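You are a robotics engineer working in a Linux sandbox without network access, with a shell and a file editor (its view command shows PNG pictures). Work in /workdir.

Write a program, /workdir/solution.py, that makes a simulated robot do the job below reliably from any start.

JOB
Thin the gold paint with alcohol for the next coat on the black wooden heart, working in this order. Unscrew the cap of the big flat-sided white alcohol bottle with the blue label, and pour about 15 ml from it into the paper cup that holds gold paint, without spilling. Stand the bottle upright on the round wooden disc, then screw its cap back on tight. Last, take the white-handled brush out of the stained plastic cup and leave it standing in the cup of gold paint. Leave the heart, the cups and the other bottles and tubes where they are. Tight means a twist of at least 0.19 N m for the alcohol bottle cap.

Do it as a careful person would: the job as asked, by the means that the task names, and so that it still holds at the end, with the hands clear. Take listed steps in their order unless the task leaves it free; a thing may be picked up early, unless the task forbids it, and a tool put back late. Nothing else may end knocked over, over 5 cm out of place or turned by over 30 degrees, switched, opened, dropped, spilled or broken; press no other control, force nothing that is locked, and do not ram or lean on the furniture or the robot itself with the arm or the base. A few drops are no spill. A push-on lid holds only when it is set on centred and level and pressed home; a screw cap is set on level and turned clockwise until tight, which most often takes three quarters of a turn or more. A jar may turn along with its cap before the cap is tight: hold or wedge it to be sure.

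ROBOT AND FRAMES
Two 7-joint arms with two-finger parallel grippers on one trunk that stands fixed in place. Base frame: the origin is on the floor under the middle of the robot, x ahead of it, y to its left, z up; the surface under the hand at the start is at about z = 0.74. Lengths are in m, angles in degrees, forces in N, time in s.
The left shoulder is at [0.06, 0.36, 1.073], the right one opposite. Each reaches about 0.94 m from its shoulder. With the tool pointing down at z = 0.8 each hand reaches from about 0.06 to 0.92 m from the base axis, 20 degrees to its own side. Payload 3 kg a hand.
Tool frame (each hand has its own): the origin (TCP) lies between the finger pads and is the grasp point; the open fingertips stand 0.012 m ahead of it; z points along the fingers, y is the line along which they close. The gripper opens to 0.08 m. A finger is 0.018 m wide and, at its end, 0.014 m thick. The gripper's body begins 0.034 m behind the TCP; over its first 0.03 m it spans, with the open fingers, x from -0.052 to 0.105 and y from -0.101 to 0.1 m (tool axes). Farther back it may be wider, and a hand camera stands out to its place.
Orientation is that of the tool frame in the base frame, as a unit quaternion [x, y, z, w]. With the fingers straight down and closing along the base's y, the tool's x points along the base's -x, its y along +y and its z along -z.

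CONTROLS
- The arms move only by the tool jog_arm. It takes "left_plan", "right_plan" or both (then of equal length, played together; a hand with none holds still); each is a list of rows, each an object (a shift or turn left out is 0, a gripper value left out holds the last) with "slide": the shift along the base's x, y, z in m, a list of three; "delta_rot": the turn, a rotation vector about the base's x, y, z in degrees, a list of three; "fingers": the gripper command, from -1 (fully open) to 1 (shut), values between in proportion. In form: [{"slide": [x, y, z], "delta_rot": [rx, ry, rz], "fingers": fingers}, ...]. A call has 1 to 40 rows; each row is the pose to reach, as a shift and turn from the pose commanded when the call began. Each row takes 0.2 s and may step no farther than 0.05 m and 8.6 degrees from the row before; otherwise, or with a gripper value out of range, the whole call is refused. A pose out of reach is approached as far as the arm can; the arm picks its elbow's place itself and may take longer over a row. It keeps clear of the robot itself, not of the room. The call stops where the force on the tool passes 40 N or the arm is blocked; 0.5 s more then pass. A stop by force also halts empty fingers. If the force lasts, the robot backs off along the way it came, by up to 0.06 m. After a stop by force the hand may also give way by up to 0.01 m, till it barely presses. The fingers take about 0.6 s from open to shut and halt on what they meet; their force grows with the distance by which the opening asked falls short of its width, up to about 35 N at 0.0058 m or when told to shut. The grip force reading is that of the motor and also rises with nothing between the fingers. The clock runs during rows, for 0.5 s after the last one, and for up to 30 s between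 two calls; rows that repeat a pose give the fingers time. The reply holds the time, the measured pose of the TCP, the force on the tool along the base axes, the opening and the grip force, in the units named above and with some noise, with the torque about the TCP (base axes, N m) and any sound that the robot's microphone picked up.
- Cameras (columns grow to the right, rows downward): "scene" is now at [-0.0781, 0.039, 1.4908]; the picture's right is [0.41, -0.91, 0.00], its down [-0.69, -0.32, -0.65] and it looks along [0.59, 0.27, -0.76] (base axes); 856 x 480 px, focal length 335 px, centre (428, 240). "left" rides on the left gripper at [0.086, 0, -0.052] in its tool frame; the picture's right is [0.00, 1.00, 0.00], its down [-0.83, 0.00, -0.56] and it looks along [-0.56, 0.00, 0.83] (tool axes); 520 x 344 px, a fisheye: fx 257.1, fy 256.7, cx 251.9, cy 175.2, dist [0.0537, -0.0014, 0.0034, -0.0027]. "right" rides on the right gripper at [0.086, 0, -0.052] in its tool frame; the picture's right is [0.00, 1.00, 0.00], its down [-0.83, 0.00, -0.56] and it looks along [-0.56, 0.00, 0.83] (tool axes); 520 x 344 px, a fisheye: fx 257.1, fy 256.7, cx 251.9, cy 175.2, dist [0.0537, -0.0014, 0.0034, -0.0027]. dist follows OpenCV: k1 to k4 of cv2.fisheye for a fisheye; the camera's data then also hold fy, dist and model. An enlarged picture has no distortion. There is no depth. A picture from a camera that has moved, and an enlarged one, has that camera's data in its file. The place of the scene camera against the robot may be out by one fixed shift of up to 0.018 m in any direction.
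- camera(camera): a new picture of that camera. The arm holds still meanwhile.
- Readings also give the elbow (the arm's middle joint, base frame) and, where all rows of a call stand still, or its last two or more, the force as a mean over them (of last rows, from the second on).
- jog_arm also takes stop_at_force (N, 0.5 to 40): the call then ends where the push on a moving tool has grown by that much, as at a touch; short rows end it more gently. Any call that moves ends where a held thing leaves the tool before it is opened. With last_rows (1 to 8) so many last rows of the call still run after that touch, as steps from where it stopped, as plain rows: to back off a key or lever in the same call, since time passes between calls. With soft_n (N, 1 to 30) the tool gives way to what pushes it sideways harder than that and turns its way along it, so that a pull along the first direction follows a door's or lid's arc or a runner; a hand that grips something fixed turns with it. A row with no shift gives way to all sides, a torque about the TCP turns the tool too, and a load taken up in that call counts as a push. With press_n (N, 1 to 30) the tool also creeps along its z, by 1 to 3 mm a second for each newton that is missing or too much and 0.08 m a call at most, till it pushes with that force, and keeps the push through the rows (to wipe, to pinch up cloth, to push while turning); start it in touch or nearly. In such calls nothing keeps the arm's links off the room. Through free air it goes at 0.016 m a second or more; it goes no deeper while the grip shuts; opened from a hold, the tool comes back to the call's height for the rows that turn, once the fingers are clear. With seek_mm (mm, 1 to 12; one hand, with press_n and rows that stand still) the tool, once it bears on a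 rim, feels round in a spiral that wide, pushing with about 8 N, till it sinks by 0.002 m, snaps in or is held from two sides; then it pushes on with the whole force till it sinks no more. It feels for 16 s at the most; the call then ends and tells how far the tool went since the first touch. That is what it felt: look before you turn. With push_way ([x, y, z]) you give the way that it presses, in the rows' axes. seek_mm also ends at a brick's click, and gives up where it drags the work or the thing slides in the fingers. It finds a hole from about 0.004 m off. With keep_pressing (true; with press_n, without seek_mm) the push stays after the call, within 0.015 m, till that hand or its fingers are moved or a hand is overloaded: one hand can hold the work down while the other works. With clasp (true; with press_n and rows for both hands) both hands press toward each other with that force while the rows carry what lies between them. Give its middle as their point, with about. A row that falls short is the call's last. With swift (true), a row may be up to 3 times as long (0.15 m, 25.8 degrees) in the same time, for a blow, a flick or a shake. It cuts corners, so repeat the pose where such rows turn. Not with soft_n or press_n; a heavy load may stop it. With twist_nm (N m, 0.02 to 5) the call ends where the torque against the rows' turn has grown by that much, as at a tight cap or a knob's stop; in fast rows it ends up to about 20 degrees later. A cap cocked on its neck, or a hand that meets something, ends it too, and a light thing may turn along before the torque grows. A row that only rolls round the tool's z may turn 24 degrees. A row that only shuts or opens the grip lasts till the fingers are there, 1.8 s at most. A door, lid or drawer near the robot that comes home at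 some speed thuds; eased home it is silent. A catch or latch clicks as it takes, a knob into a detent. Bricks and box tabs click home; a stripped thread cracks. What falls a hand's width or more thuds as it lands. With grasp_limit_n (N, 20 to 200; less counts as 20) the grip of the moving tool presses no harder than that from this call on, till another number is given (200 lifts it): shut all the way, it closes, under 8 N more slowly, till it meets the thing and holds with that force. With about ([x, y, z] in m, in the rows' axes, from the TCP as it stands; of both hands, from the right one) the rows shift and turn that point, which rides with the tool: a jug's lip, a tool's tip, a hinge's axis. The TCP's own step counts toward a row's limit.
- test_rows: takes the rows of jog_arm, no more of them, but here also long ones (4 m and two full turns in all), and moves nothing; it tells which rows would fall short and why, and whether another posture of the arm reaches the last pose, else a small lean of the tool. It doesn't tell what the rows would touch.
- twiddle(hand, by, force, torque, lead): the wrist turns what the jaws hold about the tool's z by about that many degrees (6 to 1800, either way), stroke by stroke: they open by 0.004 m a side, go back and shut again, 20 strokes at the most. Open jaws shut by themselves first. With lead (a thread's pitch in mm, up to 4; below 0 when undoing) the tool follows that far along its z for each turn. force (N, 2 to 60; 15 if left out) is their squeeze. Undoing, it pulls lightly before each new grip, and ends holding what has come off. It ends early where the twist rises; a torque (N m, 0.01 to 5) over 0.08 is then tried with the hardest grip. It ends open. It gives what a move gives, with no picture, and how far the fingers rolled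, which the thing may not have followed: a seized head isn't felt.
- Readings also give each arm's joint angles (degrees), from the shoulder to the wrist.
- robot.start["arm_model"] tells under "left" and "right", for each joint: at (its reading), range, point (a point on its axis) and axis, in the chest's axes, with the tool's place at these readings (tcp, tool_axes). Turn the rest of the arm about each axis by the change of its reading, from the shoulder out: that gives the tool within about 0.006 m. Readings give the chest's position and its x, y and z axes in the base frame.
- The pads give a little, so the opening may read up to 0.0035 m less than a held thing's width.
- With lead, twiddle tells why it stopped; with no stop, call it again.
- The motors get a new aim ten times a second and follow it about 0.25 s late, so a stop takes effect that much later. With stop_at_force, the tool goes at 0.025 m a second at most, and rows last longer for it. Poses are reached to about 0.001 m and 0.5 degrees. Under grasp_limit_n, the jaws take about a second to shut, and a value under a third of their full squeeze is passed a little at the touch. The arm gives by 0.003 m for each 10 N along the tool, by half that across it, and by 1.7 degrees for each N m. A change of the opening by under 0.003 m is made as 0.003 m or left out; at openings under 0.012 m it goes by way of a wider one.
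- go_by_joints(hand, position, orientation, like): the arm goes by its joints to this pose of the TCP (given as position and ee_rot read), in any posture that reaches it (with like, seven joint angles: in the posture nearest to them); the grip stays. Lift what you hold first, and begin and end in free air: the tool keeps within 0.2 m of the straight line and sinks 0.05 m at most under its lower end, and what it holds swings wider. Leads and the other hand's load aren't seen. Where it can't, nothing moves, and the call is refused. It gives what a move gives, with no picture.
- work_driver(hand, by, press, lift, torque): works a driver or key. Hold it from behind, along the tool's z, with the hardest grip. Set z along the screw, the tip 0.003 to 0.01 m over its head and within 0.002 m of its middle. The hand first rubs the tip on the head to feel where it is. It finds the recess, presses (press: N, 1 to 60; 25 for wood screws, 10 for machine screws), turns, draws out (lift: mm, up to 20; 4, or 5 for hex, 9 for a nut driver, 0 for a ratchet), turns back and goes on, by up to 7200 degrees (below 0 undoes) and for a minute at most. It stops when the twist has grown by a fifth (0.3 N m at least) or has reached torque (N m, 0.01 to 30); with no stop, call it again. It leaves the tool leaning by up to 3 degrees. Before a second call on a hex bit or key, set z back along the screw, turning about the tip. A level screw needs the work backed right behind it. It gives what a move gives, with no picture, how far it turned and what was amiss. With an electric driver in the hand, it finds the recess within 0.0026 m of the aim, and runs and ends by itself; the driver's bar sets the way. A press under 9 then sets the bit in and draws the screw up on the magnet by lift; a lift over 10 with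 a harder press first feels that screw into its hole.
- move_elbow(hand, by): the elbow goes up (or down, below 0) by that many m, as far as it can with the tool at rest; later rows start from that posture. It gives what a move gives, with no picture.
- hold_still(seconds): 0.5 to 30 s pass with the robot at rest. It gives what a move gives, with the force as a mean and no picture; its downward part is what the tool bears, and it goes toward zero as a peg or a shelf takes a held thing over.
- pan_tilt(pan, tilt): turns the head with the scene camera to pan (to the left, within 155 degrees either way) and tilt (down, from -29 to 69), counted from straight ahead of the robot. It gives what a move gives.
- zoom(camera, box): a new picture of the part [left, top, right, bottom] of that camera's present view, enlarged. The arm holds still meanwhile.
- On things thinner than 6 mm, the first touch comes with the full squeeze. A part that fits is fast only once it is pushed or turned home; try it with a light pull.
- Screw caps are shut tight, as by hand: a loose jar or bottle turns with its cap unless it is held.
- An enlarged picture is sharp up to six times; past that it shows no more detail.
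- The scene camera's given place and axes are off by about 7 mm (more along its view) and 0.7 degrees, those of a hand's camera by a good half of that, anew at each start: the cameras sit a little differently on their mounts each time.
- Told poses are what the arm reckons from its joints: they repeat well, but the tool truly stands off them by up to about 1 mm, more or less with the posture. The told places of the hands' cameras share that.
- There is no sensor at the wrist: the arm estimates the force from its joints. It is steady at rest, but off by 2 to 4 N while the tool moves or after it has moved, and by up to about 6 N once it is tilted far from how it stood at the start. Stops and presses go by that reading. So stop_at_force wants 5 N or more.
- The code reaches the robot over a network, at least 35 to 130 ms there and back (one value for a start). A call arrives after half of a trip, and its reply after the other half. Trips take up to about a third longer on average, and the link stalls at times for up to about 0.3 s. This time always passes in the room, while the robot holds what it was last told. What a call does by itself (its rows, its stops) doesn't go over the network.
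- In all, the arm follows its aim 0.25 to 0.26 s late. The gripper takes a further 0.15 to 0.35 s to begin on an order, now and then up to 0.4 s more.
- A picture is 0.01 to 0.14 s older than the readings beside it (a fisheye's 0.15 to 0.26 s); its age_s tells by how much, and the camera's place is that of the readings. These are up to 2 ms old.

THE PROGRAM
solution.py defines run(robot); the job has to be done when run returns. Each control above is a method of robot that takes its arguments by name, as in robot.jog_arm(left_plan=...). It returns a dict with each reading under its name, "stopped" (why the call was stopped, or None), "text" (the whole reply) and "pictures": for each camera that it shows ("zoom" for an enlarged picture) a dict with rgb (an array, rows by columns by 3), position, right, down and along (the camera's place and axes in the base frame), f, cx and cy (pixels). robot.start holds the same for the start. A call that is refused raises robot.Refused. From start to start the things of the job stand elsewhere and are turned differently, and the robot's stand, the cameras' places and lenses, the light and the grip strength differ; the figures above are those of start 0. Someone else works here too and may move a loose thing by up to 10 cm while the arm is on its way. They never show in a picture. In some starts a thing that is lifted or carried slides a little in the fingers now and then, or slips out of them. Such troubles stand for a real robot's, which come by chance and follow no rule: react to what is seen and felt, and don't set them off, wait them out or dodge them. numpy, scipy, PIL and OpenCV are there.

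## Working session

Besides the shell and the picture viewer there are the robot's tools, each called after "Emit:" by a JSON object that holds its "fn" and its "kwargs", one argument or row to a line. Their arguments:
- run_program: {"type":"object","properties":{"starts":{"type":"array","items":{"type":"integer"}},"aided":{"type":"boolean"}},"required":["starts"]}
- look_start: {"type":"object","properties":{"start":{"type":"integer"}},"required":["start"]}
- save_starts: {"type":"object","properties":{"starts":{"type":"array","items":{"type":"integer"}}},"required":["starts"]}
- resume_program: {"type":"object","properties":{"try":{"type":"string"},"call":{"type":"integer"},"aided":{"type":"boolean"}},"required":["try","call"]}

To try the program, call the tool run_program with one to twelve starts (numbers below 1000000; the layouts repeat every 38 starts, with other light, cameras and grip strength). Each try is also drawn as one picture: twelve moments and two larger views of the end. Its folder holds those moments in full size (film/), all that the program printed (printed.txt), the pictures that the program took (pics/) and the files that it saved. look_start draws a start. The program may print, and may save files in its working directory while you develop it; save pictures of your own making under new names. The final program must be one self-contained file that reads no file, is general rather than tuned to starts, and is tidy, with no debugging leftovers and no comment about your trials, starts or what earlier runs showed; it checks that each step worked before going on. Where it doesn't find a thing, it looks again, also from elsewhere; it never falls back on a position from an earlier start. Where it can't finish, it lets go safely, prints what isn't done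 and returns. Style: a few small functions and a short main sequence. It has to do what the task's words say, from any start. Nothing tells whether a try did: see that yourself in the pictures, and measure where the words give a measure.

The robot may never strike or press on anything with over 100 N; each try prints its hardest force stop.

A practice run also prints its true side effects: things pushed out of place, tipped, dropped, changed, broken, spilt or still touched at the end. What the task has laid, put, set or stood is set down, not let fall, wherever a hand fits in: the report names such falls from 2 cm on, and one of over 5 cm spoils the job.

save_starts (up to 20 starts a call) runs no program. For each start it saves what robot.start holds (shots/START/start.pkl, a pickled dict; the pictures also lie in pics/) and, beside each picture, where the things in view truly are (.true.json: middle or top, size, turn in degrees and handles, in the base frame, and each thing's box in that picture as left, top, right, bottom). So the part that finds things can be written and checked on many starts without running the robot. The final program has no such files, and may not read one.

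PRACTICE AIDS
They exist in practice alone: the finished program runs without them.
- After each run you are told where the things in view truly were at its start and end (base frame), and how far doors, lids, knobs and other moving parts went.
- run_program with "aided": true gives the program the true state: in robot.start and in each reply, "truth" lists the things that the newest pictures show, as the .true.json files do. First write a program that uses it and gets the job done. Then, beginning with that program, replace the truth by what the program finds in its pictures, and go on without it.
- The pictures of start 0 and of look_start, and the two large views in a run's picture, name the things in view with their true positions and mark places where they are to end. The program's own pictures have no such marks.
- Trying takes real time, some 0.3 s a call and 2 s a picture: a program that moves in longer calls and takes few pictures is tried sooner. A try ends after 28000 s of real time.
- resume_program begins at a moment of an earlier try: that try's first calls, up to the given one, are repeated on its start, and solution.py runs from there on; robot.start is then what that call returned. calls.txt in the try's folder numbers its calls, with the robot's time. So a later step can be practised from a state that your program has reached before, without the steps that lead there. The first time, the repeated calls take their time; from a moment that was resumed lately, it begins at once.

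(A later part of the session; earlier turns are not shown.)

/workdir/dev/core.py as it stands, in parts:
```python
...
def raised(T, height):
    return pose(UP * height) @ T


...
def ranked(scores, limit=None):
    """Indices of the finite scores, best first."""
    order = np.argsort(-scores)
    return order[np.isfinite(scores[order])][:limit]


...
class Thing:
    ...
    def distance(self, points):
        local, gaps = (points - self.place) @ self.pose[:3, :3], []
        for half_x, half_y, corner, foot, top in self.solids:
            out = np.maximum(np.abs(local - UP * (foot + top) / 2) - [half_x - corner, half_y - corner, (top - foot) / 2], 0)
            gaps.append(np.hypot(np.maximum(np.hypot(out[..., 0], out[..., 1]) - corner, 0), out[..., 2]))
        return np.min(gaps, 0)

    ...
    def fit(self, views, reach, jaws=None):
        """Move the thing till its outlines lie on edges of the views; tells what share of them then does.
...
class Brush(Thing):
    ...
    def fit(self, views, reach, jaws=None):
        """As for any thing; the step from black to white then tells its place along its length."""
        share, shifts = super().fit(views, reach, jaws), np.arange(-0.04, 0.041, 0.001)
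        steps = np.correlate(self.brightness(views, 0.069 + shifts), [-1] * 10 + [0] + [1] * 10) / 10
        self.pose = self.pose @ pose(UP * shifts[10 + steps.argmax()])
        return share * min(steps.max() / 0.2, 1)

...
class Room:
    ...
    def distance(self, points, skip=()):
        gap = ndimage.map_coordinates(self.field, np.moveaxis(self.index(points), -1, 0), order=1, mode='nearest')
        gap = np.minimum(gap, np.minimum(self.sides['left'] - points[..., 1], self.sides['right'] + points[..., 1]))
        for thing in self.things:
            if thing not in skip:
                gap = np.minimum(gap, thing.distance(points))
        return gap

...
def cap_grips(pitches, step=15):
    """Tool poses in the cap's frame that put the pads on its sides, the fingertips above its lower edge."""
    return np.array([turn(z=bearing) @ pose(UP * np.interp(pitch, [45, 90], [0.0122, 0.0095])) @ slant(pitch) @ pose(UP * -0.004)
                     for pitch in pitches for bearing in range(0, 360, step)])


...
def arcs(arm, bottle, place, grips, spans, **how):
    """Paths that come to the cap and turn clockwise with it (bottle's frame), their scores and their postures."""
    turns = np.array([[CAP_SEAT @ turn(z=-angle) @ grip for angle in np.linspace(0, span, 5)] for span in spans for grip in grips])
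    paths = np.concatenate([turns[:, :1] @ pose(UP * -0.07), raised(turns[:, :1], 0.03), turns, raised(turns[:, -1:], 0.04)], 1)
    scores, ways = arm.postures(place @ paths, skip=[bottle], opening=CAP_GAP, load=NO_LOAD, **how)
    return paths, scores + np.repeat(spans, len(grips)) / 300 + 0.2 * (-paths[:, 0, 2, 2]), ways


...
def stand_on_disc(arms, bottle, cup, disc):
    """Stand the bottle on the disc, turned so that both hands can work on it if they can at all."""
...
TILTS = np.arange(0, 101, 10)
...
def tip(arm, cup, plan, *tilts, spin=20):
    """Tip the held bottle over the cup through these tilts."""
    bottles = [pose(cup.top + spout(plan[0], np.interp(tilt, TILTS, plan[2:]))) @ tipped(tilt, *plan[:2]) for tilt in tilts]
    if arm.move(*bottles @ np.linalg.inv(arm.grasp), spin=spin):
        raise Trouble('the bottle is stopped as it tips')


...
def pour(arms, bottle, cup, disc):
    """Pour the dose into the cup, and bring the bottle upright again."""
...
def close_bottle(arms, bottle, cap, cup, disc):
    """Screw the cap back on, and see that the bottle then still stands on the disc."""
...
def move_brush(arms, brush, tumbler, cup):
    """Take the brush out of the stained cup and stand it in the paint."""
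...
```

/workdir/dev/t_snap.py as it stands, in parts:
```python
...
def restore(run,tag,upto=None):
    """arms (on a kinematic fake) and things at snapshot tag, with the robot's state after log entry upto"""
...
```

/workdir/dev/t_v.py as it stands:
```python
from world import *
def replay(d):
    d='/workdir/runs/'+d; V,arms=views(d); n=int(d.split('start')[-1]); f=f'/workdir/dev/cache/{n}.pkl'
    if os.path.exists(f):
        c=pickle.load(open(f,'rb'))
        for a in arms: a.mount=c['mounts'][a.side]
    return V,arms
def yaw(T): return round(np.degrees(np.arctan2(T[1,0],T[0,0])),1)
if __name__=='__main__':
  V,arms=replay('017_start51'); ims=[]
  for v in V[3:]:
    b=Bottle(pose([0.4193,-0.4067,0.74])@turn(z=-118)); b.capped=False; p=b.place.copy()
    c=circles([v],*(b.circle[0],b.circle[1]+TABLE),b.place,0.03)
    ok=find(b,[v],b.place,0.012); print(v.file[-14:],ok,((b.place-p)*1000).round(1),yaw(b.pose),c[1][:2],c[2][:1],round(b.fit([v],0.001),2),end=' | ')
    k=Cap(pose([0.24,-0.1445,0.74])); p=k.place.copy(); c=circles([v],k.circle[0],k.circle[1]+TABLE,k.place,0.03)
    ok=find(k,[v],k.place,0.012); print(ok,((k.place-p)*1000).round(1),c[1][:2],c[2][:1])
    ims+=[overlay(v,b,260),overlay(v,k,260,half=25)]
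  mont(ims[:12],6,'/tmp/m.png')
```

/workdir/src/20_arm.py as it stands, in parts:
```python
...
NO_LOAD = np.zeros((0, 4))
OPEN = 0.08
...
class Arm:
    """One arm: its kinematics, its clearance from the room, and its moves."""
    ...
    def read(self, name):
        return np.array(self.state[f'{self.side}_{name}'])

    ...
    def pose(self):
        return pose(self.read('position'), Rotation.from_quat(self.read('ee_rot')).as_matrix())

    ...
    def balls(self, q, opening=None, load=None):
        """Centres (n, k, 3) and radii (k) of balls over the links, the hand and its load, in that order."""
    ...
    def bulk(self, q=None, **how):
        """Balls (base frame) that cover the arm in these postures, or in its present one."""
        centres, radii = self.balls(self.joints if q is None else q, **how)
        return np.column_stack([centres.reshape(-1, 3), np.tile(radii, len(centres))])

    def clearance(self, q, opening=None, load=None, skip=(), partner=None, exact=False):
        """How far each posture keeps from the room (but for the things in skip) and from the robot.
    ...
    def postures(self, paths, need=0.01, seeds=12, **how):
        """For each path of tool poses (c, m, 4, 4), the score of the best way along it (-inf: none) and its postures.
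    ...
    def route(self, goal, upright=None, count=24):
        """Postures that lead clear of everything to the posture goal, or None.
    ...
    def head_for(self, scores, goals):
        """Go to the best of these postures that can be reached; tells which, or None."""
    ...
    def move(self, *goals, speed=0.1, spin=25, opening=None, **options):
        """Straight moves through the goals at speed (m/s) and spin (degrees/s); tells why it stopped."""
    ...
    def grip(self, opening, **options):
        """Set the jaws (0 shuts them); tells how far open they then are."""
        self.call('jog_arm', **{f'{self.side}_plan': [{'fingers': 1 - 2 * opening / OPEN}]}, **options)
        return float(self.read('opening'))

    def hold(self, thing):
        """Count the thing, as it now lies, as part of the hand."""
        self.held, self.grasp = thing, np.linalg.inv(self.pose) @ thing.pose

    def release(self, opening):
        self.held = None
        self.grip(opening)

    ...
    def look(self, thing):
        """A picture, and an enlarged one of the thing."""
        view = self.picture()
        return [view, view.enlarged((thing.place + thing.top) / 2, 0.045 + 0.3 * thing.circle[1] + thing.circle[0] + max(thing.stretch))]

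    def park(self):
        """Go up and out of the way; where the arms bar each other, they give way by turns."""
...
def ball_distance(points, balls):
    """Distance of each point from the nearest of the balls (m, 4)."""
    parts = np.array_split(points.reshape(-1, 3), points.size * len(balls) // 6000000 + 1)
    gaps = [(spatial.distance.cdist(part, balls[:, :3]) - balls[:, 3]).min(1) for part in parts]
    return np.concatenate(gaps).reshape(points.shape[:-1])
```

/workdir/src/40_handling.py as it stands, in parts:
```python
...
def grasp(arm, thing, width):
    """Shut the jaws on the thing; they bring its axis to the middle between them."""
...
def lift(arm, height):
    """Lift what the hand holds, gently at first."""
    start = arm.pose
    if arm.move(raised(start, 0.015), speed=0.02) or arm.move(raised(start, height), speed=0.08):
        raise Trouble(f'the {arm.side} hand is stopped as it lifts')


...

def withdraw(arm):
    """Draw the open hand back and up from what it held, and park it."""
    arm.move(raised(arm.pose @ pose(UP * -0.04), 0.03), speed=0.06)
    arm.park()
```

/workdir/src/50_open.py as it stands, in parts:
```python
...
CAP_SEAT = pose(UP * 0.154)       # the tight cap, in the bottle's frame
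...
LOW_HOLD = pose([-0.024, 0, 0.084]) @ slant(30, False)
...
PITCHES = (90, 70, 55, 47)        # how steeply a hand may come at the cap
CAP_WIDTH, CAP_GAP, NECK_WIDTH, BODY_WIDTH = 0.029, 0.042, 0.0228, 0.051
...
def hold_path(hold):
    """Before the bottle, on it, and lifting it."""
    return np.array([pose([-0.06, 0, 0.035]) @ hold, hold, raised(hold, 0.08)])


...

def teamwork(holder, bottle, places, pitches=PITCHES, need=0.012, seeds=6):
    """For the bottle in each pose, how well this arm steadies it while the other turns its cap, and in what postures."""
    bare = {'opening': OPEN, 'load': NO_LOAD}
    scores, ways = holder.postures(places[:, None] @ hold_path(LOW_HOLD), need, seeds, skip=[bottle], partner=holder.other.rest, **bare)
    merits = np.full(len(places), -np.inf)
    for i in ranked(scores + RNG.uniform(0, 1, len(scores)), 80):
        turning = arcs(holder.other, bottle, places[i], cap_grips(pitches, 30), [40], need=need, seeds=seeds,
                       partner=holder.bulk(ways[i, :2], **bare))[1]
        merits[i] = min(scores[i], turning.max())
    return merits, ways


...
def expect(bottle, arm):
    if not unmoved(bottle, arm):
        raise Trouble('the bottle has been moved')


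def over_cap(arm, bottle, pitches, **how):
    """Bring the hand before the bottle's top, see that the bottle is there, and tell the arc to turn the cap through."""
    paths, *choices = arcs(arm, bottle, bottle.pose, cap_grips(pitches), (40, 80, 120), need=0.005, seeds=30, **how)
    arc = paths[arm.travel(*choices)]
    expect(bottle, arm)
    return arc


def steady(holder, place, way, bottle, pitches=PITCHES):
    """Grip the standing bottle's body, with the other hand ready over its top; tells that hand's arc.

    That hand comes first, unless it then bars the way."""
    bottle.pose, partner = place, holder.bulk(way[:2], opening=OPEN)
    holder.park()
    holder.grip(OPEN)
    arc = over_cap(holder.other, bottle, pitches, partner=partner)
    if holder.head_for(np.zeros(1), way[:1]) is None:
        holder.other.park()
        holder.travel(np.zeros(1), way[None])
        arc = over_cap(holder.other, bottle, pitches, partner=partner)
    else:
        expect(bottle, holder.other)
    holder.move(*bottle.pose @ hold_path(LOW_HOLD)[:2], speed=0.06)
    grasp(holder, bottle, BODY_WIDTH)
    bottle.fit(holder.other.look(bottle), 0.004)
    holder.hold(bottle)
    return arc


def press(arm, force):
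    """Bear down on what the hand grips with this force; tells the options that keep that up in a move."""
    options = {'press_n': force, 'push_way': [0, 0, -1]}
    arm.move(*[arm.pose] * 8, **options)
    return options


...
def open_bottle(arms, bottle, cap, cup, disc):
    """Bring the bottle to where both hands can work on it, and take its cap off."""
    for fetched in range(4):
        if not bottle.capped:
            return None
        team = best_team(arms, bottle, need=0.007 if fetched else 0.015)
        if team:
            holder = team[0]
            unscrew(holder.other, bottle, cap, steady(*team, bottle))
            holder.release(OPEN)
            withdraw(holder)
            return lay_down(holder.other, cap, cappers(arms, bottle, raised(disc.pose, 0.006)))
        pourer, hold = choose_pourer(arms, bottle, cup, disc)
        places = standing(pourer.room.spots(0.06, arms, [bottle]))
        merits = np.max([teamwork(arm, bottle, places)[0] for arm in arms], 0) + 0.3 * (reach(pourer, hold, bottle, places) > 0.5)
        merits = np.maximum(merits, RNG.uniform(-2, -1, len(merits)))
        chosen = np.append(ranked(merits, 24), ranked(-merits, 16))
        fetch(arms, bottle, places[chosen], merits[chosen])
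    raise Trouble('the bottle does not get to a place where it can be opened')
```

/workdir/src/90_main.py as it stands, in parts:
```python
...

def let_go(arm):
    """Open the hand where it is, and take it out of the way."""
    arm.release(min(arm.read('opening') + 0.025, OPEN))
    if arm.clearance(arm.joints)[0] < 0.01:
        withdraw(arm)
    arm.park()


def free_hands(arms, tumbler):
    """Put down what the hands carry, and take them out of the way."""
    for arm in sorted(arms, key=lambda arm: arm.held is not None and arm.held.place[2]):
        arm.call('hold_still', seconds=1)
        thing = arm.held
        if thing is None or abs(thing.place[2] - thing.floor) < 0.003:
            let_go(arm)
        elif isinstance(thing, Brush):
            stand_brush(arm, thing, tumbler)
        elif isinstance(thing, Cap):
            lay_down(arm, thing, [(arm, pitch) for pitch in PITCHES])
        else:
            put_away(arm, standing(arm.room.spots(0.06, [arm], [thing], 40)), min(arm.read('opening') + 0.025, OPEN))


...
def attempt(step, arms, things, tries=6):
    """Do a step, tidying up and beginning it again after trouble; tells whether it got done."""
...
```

```bash
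cd /workdir; cat > dev/t_g3.py <<'E'
from t_snap import *
import time
arms,things=restore('040_start66',4,646); bottle,cap,cup,disc,brush,tumbler=things; R_,L_=arms
room=R_.room; room.things.remove(cap); cap.pose=R_.pose@np.linalg.inv(cap_grips([55])[0]); R_.hold(cap)
paths,sc,ways=arcs(R_,bottle,bottle.pose,cap_grips([55]),(40,80,120),need=0.005,seeds=30); o=ranked(sc,8); qL=L_.joints
L_.park(); print(L_.joints)
for i in o:
  line=np.linspace(R_.joints,ways[i,0],12); print(ways[i,0].round(),R_.clearance(line).round(3), R_.route(ways[i,0]) is not None)
  for q in line[-4:]:
    c,r=R_.balls(q); c=c[0]; d=room.distance(c,[cap])-r; d[:2]=1; o1=ball_distance(c,L_.bulk())-r; o2=ball_distance(c,L_.column)-r; o3=ball_distance(c,R_.column)-r-0.01; o3[:8]=1
    print('   ',*[f'{n} {x.argmin()} {x.min():.3f}' for n,x in(('room',d),('arm',o1),('lcol',o2),('col',o3))],c[d.argmin()].round(2))
E
/tmp/py t_g3.py
```

```text
[-40. -38.   0. 132.   0.  86. -40.]
[ 74.  17.   5. 113. -43.  61. -61.] [ 0.079  0.084  0.091  0.097  0.096  0.092  0.086  0.081  0.078  0.078  0.078 -0.015] False
    room 4 0.078 arm 11 0.262 lcol 1 0.167 col 10 0.203 [ 0.08 -0.25  1.39]
    room 4 0.078 arm 11 0.177 lcol 10 0.151 col 10 0.141 [ 0.08 -0.23  1.38]
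    room 4 0.078 arm 29 0.091 lcol 10 0.088 col 10 0.078 [ 0.07 -0.2   1.37]
    room 43 0.040 arm 28 -0.015 lcol 29 0.024 col 10 0.017 [0.26 0.2  0.96]
[ 75.  23.   6. 103. -37.  72. -53.] [ 0.079  0.085  0.092  0.097  0.093  0.088  0.083  0.079  0.078  0.078  0.074 -0.028] False
    room 4 0.078 arm 11 0.259 lcol 1 0.167 col 10 0.224 [ 0.1  -0.24  1.38]
    room 4 0.078 arm 11 0.164 lcol 10 0.173 col 10 0.163 [ 0.09 -0.21  1.37]
    room 4 0.078 arm 11 0.074 lcol 10 0.113 col 10 0.103 [ 0.08 -0.18  1.35]
    room 43 0.040 arm 28 -0.028 lcol 29 0.006 col 10 0.049 [0.26 0.21 0.96]
[ 24.  22.  58. 120. -64.  62. -61.] [ 0.079  0.081  0.084  0.086  0.084  0.082  0.081  0.079  0.079  0.079  0.065 -0.01 ] False
    room 4 0.079 arm 11 0.255 lcol 1 0.155 col 10 0.176 [ 0.1  -0.26  1.39]
    room 4 0.079 arm 30 0.168 lcol 11 0.133 col 11 0.123 [ 0.11 -0.25  1.38]
    room 31 0.072 arm 30 0.082 lcol 11 0.075 col 11 0.065 [0.3  0.16 1.  ]
    room 43 0.040 arm 37 -0.010 lcol 11 0.021 col 11 0.011 [0.26 0.19 0.96]
```

```bash
cd /workdir; cat > /tmp/e.py <<'E'
import sys; sys.path.insert(0,'/tmp'); from sub import *
cut('50_open.py','def steady(','def press(','''def steady(holder, place, way, bottle, pitches=PITCHES):
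    """Bring the other hand over the standing bottle, and grip its body if there is still a way to it; tells that hand's arc."""
    bottle.pose = place
    holder.park()
    holder.grip(OPEN)
    arc = over_cap(holder.other, bottle, pitches, partner=coming(holder, way))
    if holder.head_for(np.zeros(1), way[:1]) is not None:
        expect(bottle, holder.other)
        holder.move(*bottle.pose @ hold_path(LOW_HOLD)[:2], speed=0.06)
        grasp(holder, bottle, BODY_WIDTH)
        bottle.fit(holder.other.look(bottle), 0.004)
        holder.hold(bottle)
    return arc


''')
sub('50_open.py','''def teamwork(''','''def coming(holder, way):
    """Balls that cover the steadying arm as it waits, before the bottle and on it."""
    return holder.bulk(np.vstack([holder.parked, way[:2]]), opening=OPEN, load=NO_LOAD)


def teamwork(''')
sub('50_open.py','''    bare = {'opening': OPEN, 'load': NO_LOAD}
    scores, ways = holder.postures(places[:, None] @ hold_path(LOW_HOLD), need, seeds, skip=[bottle], partner=holder.other.rest, **bare)
''','''    scores, ways = holder.postures(places[:, None] @ hold_path(LOW_HOLD), need, seeds,
                                   skip=[bottle], partner=holder.other.rest, opening=OPEN, load=NO_LOAD)
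''')
sub('50_open.py',"partner=holder.bulk(ways[i, :2], **bare))[1]","partner=coming(holder, ways[i]))[1]")
sub('50_open.py','''            holder.release(OPEN)
            withdraw(holder)
''','''            let_go(holder)
''')
cut('90_main.py','def let_go(arm):','def free_hands','')
sub('40_handling.py','''def withdraw(arm):''','''def let_go(arm):
    """Open the hand where it is, and take it out of the way."""
    arm.release(min(arm.read('opening') + 0.03, OPEN))
    if arm.clearance(arm.joints)[0] < 0.015:
        withdraw(arm)
    arm.park()


def withdraw(arm):''')
E
python3 /tmp/e.py; dev/build.sh; cat > dev/t_g4.py <<'E'
# planning-only run of chosen steps from snapshots
from t_snap import *
import t_plan,core,time,sys
core.Arm.lower=lambda s,d:(s.move(raised(s.pose,-(d-0.01 if d>0.011 else d))),True)[1]
core.unscrew=lambda arm,bottle,cap,arc:(print('two' if arm.other.held else 'ONE',end=' '),arm.move(*bottle.pose@arc[:-1]),arm.grip(0),setattr(cap,'pose',bottle.pose@CAP_SEAT),arm.hold(cap),setattr(bottle,'capped',False),lift(arm,0.05))
def sco(arm,bottle,cap,arc): arm.move(*bottle.pose@arc[1:3]); arm.held=None; bottle.capped=True
core.set_cap_on=sco
def so(arm,bottle,arc): print('two' if arm.other.held else 'ONE',end=' '); arm.move(*bottle.pose@arc[2:-1]); arm.grip(CAP_GAP); bottle.wound=450
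core.screw_on=so
core.dose=lambda arm,bottle,cup,plan:(setattr(cup,'paint',12),tip(arm,cup,plan,*TILTS[:9]))
_d=core.Arm.detour
def detour(s,g):
    r=_d(s,g); print('detour',r is not None,end=' '); return r
core.Arm.detour=detour
def steps(arms,things):
    bottle,cap,cup,disc,brush,tumbler=things
    return {1:lambda:core.open_bottle(arms,bottle,cap,cup,disc),2:lambda:core.pour(arms,bottle,cup,disc),3:lambda:core.stand_on_disc(arms,bottle,cup,disc),4:lambda:core.close_bottle(arms,bottle,cap,cup,disc),5:lambda:core.move_brush(arms,brush,tumbler,cup)}
if __name__=='__main__':
  ks=[int(c) for c in sys.argv[1]]
  for run in sys.argv[2:]:
    if not os.path.exists(f'/workdir/runs/{run}/snap_{ks[0]}.pkl'): continue
    arms,things=restore(run,ks[0]); print(run,end=' ')
    for k in ks:
        t=time.time(); ok=core.attempt(steps(arms,things)[k],arms,things,3); print(f'[{k}',ok,round(time.time()-t),'s]',end=' ',flush=True)
        if not ok: break
    print()
E
(/tmp/py t_g4.py 4 040_start66 033_start88 035_start48 034_start40 034_start42 034_start44 034_start60 034_start75 034_start112 035_start45 035_start52 035_start53 > /tmp/a.txt 2>&1 &
/tmp/py t_g4.py 4 035_start54 036_start56 036_start57 036_start58 036_start59 036_start62 036_start63 040_start67 033_start103 033_start77 033_start113 033_start98 > /tmp/b.txt 2>&1; wait); cat /tmp/a.txt /tmp/b.txt | cut -c1-250; grep -o "screwed [0-9]* [a-z]*" runs/03[3-6]*/printed.txt | grep one
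```

```text
2057 solution.py
040_start66 ONE [4 True 9 s] 
033_start88 two [4 True 7 s] 
035_start48 two [4 True 8 s] 
034_start40 two [4 True 9 s] 
034_start42 two [4 True 8 s] 
034_start44 two [4 True 8 s] 
034_start60 ONE [4 True 8 s] 
034_start75 ONE [4 True 2 s] 
034_start112 ONE [4 True 3 s] 
035_start45 two [4 True 9 s] 
035_start52 two [4 True 8 s] 
035_start53 two [4 True 8 s] 
035_start54 two [4 True 8 s] 
036_start56 two [4 True 9 s] 
036_start57 two [4 True 9 s] 
036_start58 two [4 True 9 s] 
036_start59 two [4 True 8 s] 
036_start62 two [4 True 8 s] 
036_start63 two [4 True 8 s] 
040_start67 two [4 True 7 s] 
033_start103 two [4 True 8 s] 
033_start77 two [4 True 9 s] 
runs/033_start112/printed.txt:screwed 319 one
runs/034_start112/printed.txt:screwed 441 one
runs/034_start75/printed.txt:screwed 441 one
```

```bash
cd /workdir; ls; ls src dev; wc -l src/*.py solution.py; cat dev/build.sh; cat dev/t_g4.py
```

```text
__pycache__
dev
pics
runs
shots
solution.py
src
start0
dev:
__pycache__
build.sh
cache
core.py
fake.py
harness.py
kin.py
lg.py
lib.py
m0.png
m1.png
m2.png
mkcache.py
mont.py
recache.py
replay.py
sub.py
t_b.py
t_b2.py
t_brush.py
t_c.py
t_cal.py
t_d.py
t_det.py
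t_f1.py
t_f10.py
t_f2.py
t_f3.py
t_f4.py
t_f5.py
t_f6.py
t_f7.py
t_f8.py
t_f9.py
t_far.py
t_far2.py
t_far3.py
t_find.py
t_fing.py
t_fing2.py
t_fit.py
t_g1.py
t_g2.py
t_g3.py
t_g4.py
t_h.py
t_hi.py
t_hi2.py
t_in.py
t_l.py
t_lab.py
t_late.py
t_lip.py
t_lv.py
t_map.py
t_mem.py
t_mv.py
t_o.py
t_own.py
t_p2.py
t_p3.py
t_p4.py
t_p5.py
t_p6.py
t_park.py
t_pf.py
t_plan.py
t_pp.py
t_pz.py
t_pz2.py
t_pz3.py
t_pz4.py
t_sd.py
t_sh.py
t_shape.py
t_shape2.py
t_sl.py
t_sl10.py
t_sl11.py
t_sl2.py
t_sl3.py
t_sl4.py
t_sl5.py
t_sl6.py
t_sl7.py
t_sl8.py
t_sl9.py
t_snap.py
t_st.py
t_str.py
t_tote.py
t_tr.py
t_trunk.py
t_u.py
t_u2.py
t_v.py
t_w.py
t_w2.py
t_z.py
truth.py
util.py
world.npz
world.py
x_1.py
x_2.py
x_3.py
x_4.py
x_5.py
x_6.py
x_7.py
x_calm.py
x_common.py
x_drop.py
x_hand.py
x_move.py
x_run.py
x_survey.py
x_true.py

src:
10_base.py
20_arm.py
25_view.py
28_things.py
29_calibrate.py
30_room.py
35_survey.py
40_handling.py
50_open.py
55_carry.py
60_pour.py
70_close.py
80_brush.py
85_fallen.py
90_main.py
    78 src/10_base.py
   364 src/20_arm.py
   106 src/25_view.py
   277 src/28_things.py
    56 src/29_calibrate.py
   123 src/30_room.py
    94 src/35_survey.py
   165 src/40_handling.py
   186 src/50_open.py
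    70 src/55_carry.py
   150 src/60_pour.py
   107 src/70_close.py
    39 src/80_brush.py
   178 src/85_fallen.py
    64 src/90_main.py
  2057 solution.py
  4114 total
#!/bin/bash
# build.sh [extra.py] : solution.py = src/*.py + extra
cd /workdir; cat src/[0-9]*.py > dev/core.py; cat dev/core.py $1 > solution.py; python3 -m py_compile solution.py && wc -l solution.py
# planning-only run of chosen steps from snapshots
from t_snap import *
import t_plan,core,time,sys
core.Arm.lower=lambda s,d:(s.move(raised(s.pose,-(d-0.01 if d>0.011 else d))),True)[1]
core.unscrew=lambda arm,bottle,cap,arc:(print('two' if arm.other.held else 'ONE',end=' '),arm.move(*bottle.pose@arc[:-1]),arm.grip(0),setattr(cap,'pose',bottle.pose@CAP_SEAT),arm.hold(cap),setattr(bottle,'capped',False),lift(arm,0.05))
def sco(arm,bottle,cap,arc): arm.move(*bottle.pose@arc[1:3]); arm.held=None; bottle.capped=True
core.set_cap_on=sco
def so(arm,bottle,arc): print('two' if arm.other.held else 'ONE',end=' '); arm.move(*bottle.pose@arc[2:-1]); arm.grip(CAP_GAP); bottle.wound=450
core.screw_on=so
core.dose=lambda arm,bottle,cup,plan:(setattr(cup,'paint',12),tip(arm,cup,plan,*TILTS[:9]))
_d=core.Arm.detour
def detour(s,g):
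    r=_d(s,g); print('detour',r is not None,end=' '); return r
core.Arm.detour=detour
def steps(arms,things):
    bottle,cap,cup,disc,brush,tumbler=things
    return {1:lambda:core.open_bottle(arms,bottle,cap,cup,disc),2:lambda:core.pour(arms,bottle,cup,disc),3:lambda:core.stand_on_disc(arms,bottle,cup,disc),4:lambda:core.close_bottle(arms,bottle,cap,cup,disc),5:lambda:core.move_brush(arms,brush,tumbler,cup)}
if __name__=='__main__':
  ks=[int(c) for c in sys.argv[1]]
  for run in sys.argv[2:]:
    if not os.path.exists(f'/workdir/runs/{run}/snap_{ks[0]}.pkl'): continue
    arms,things=restore(run,ks[0]); print(run,end=' ')
    for k in ks:
        t=time.time(); ok=core.attempt(steps(arms,things)[k],arms,things,3); print(f'[{k}',ok,round(time.time()-t),'s]',end=' ',flush=True)
        if not ok: break
    print()
```

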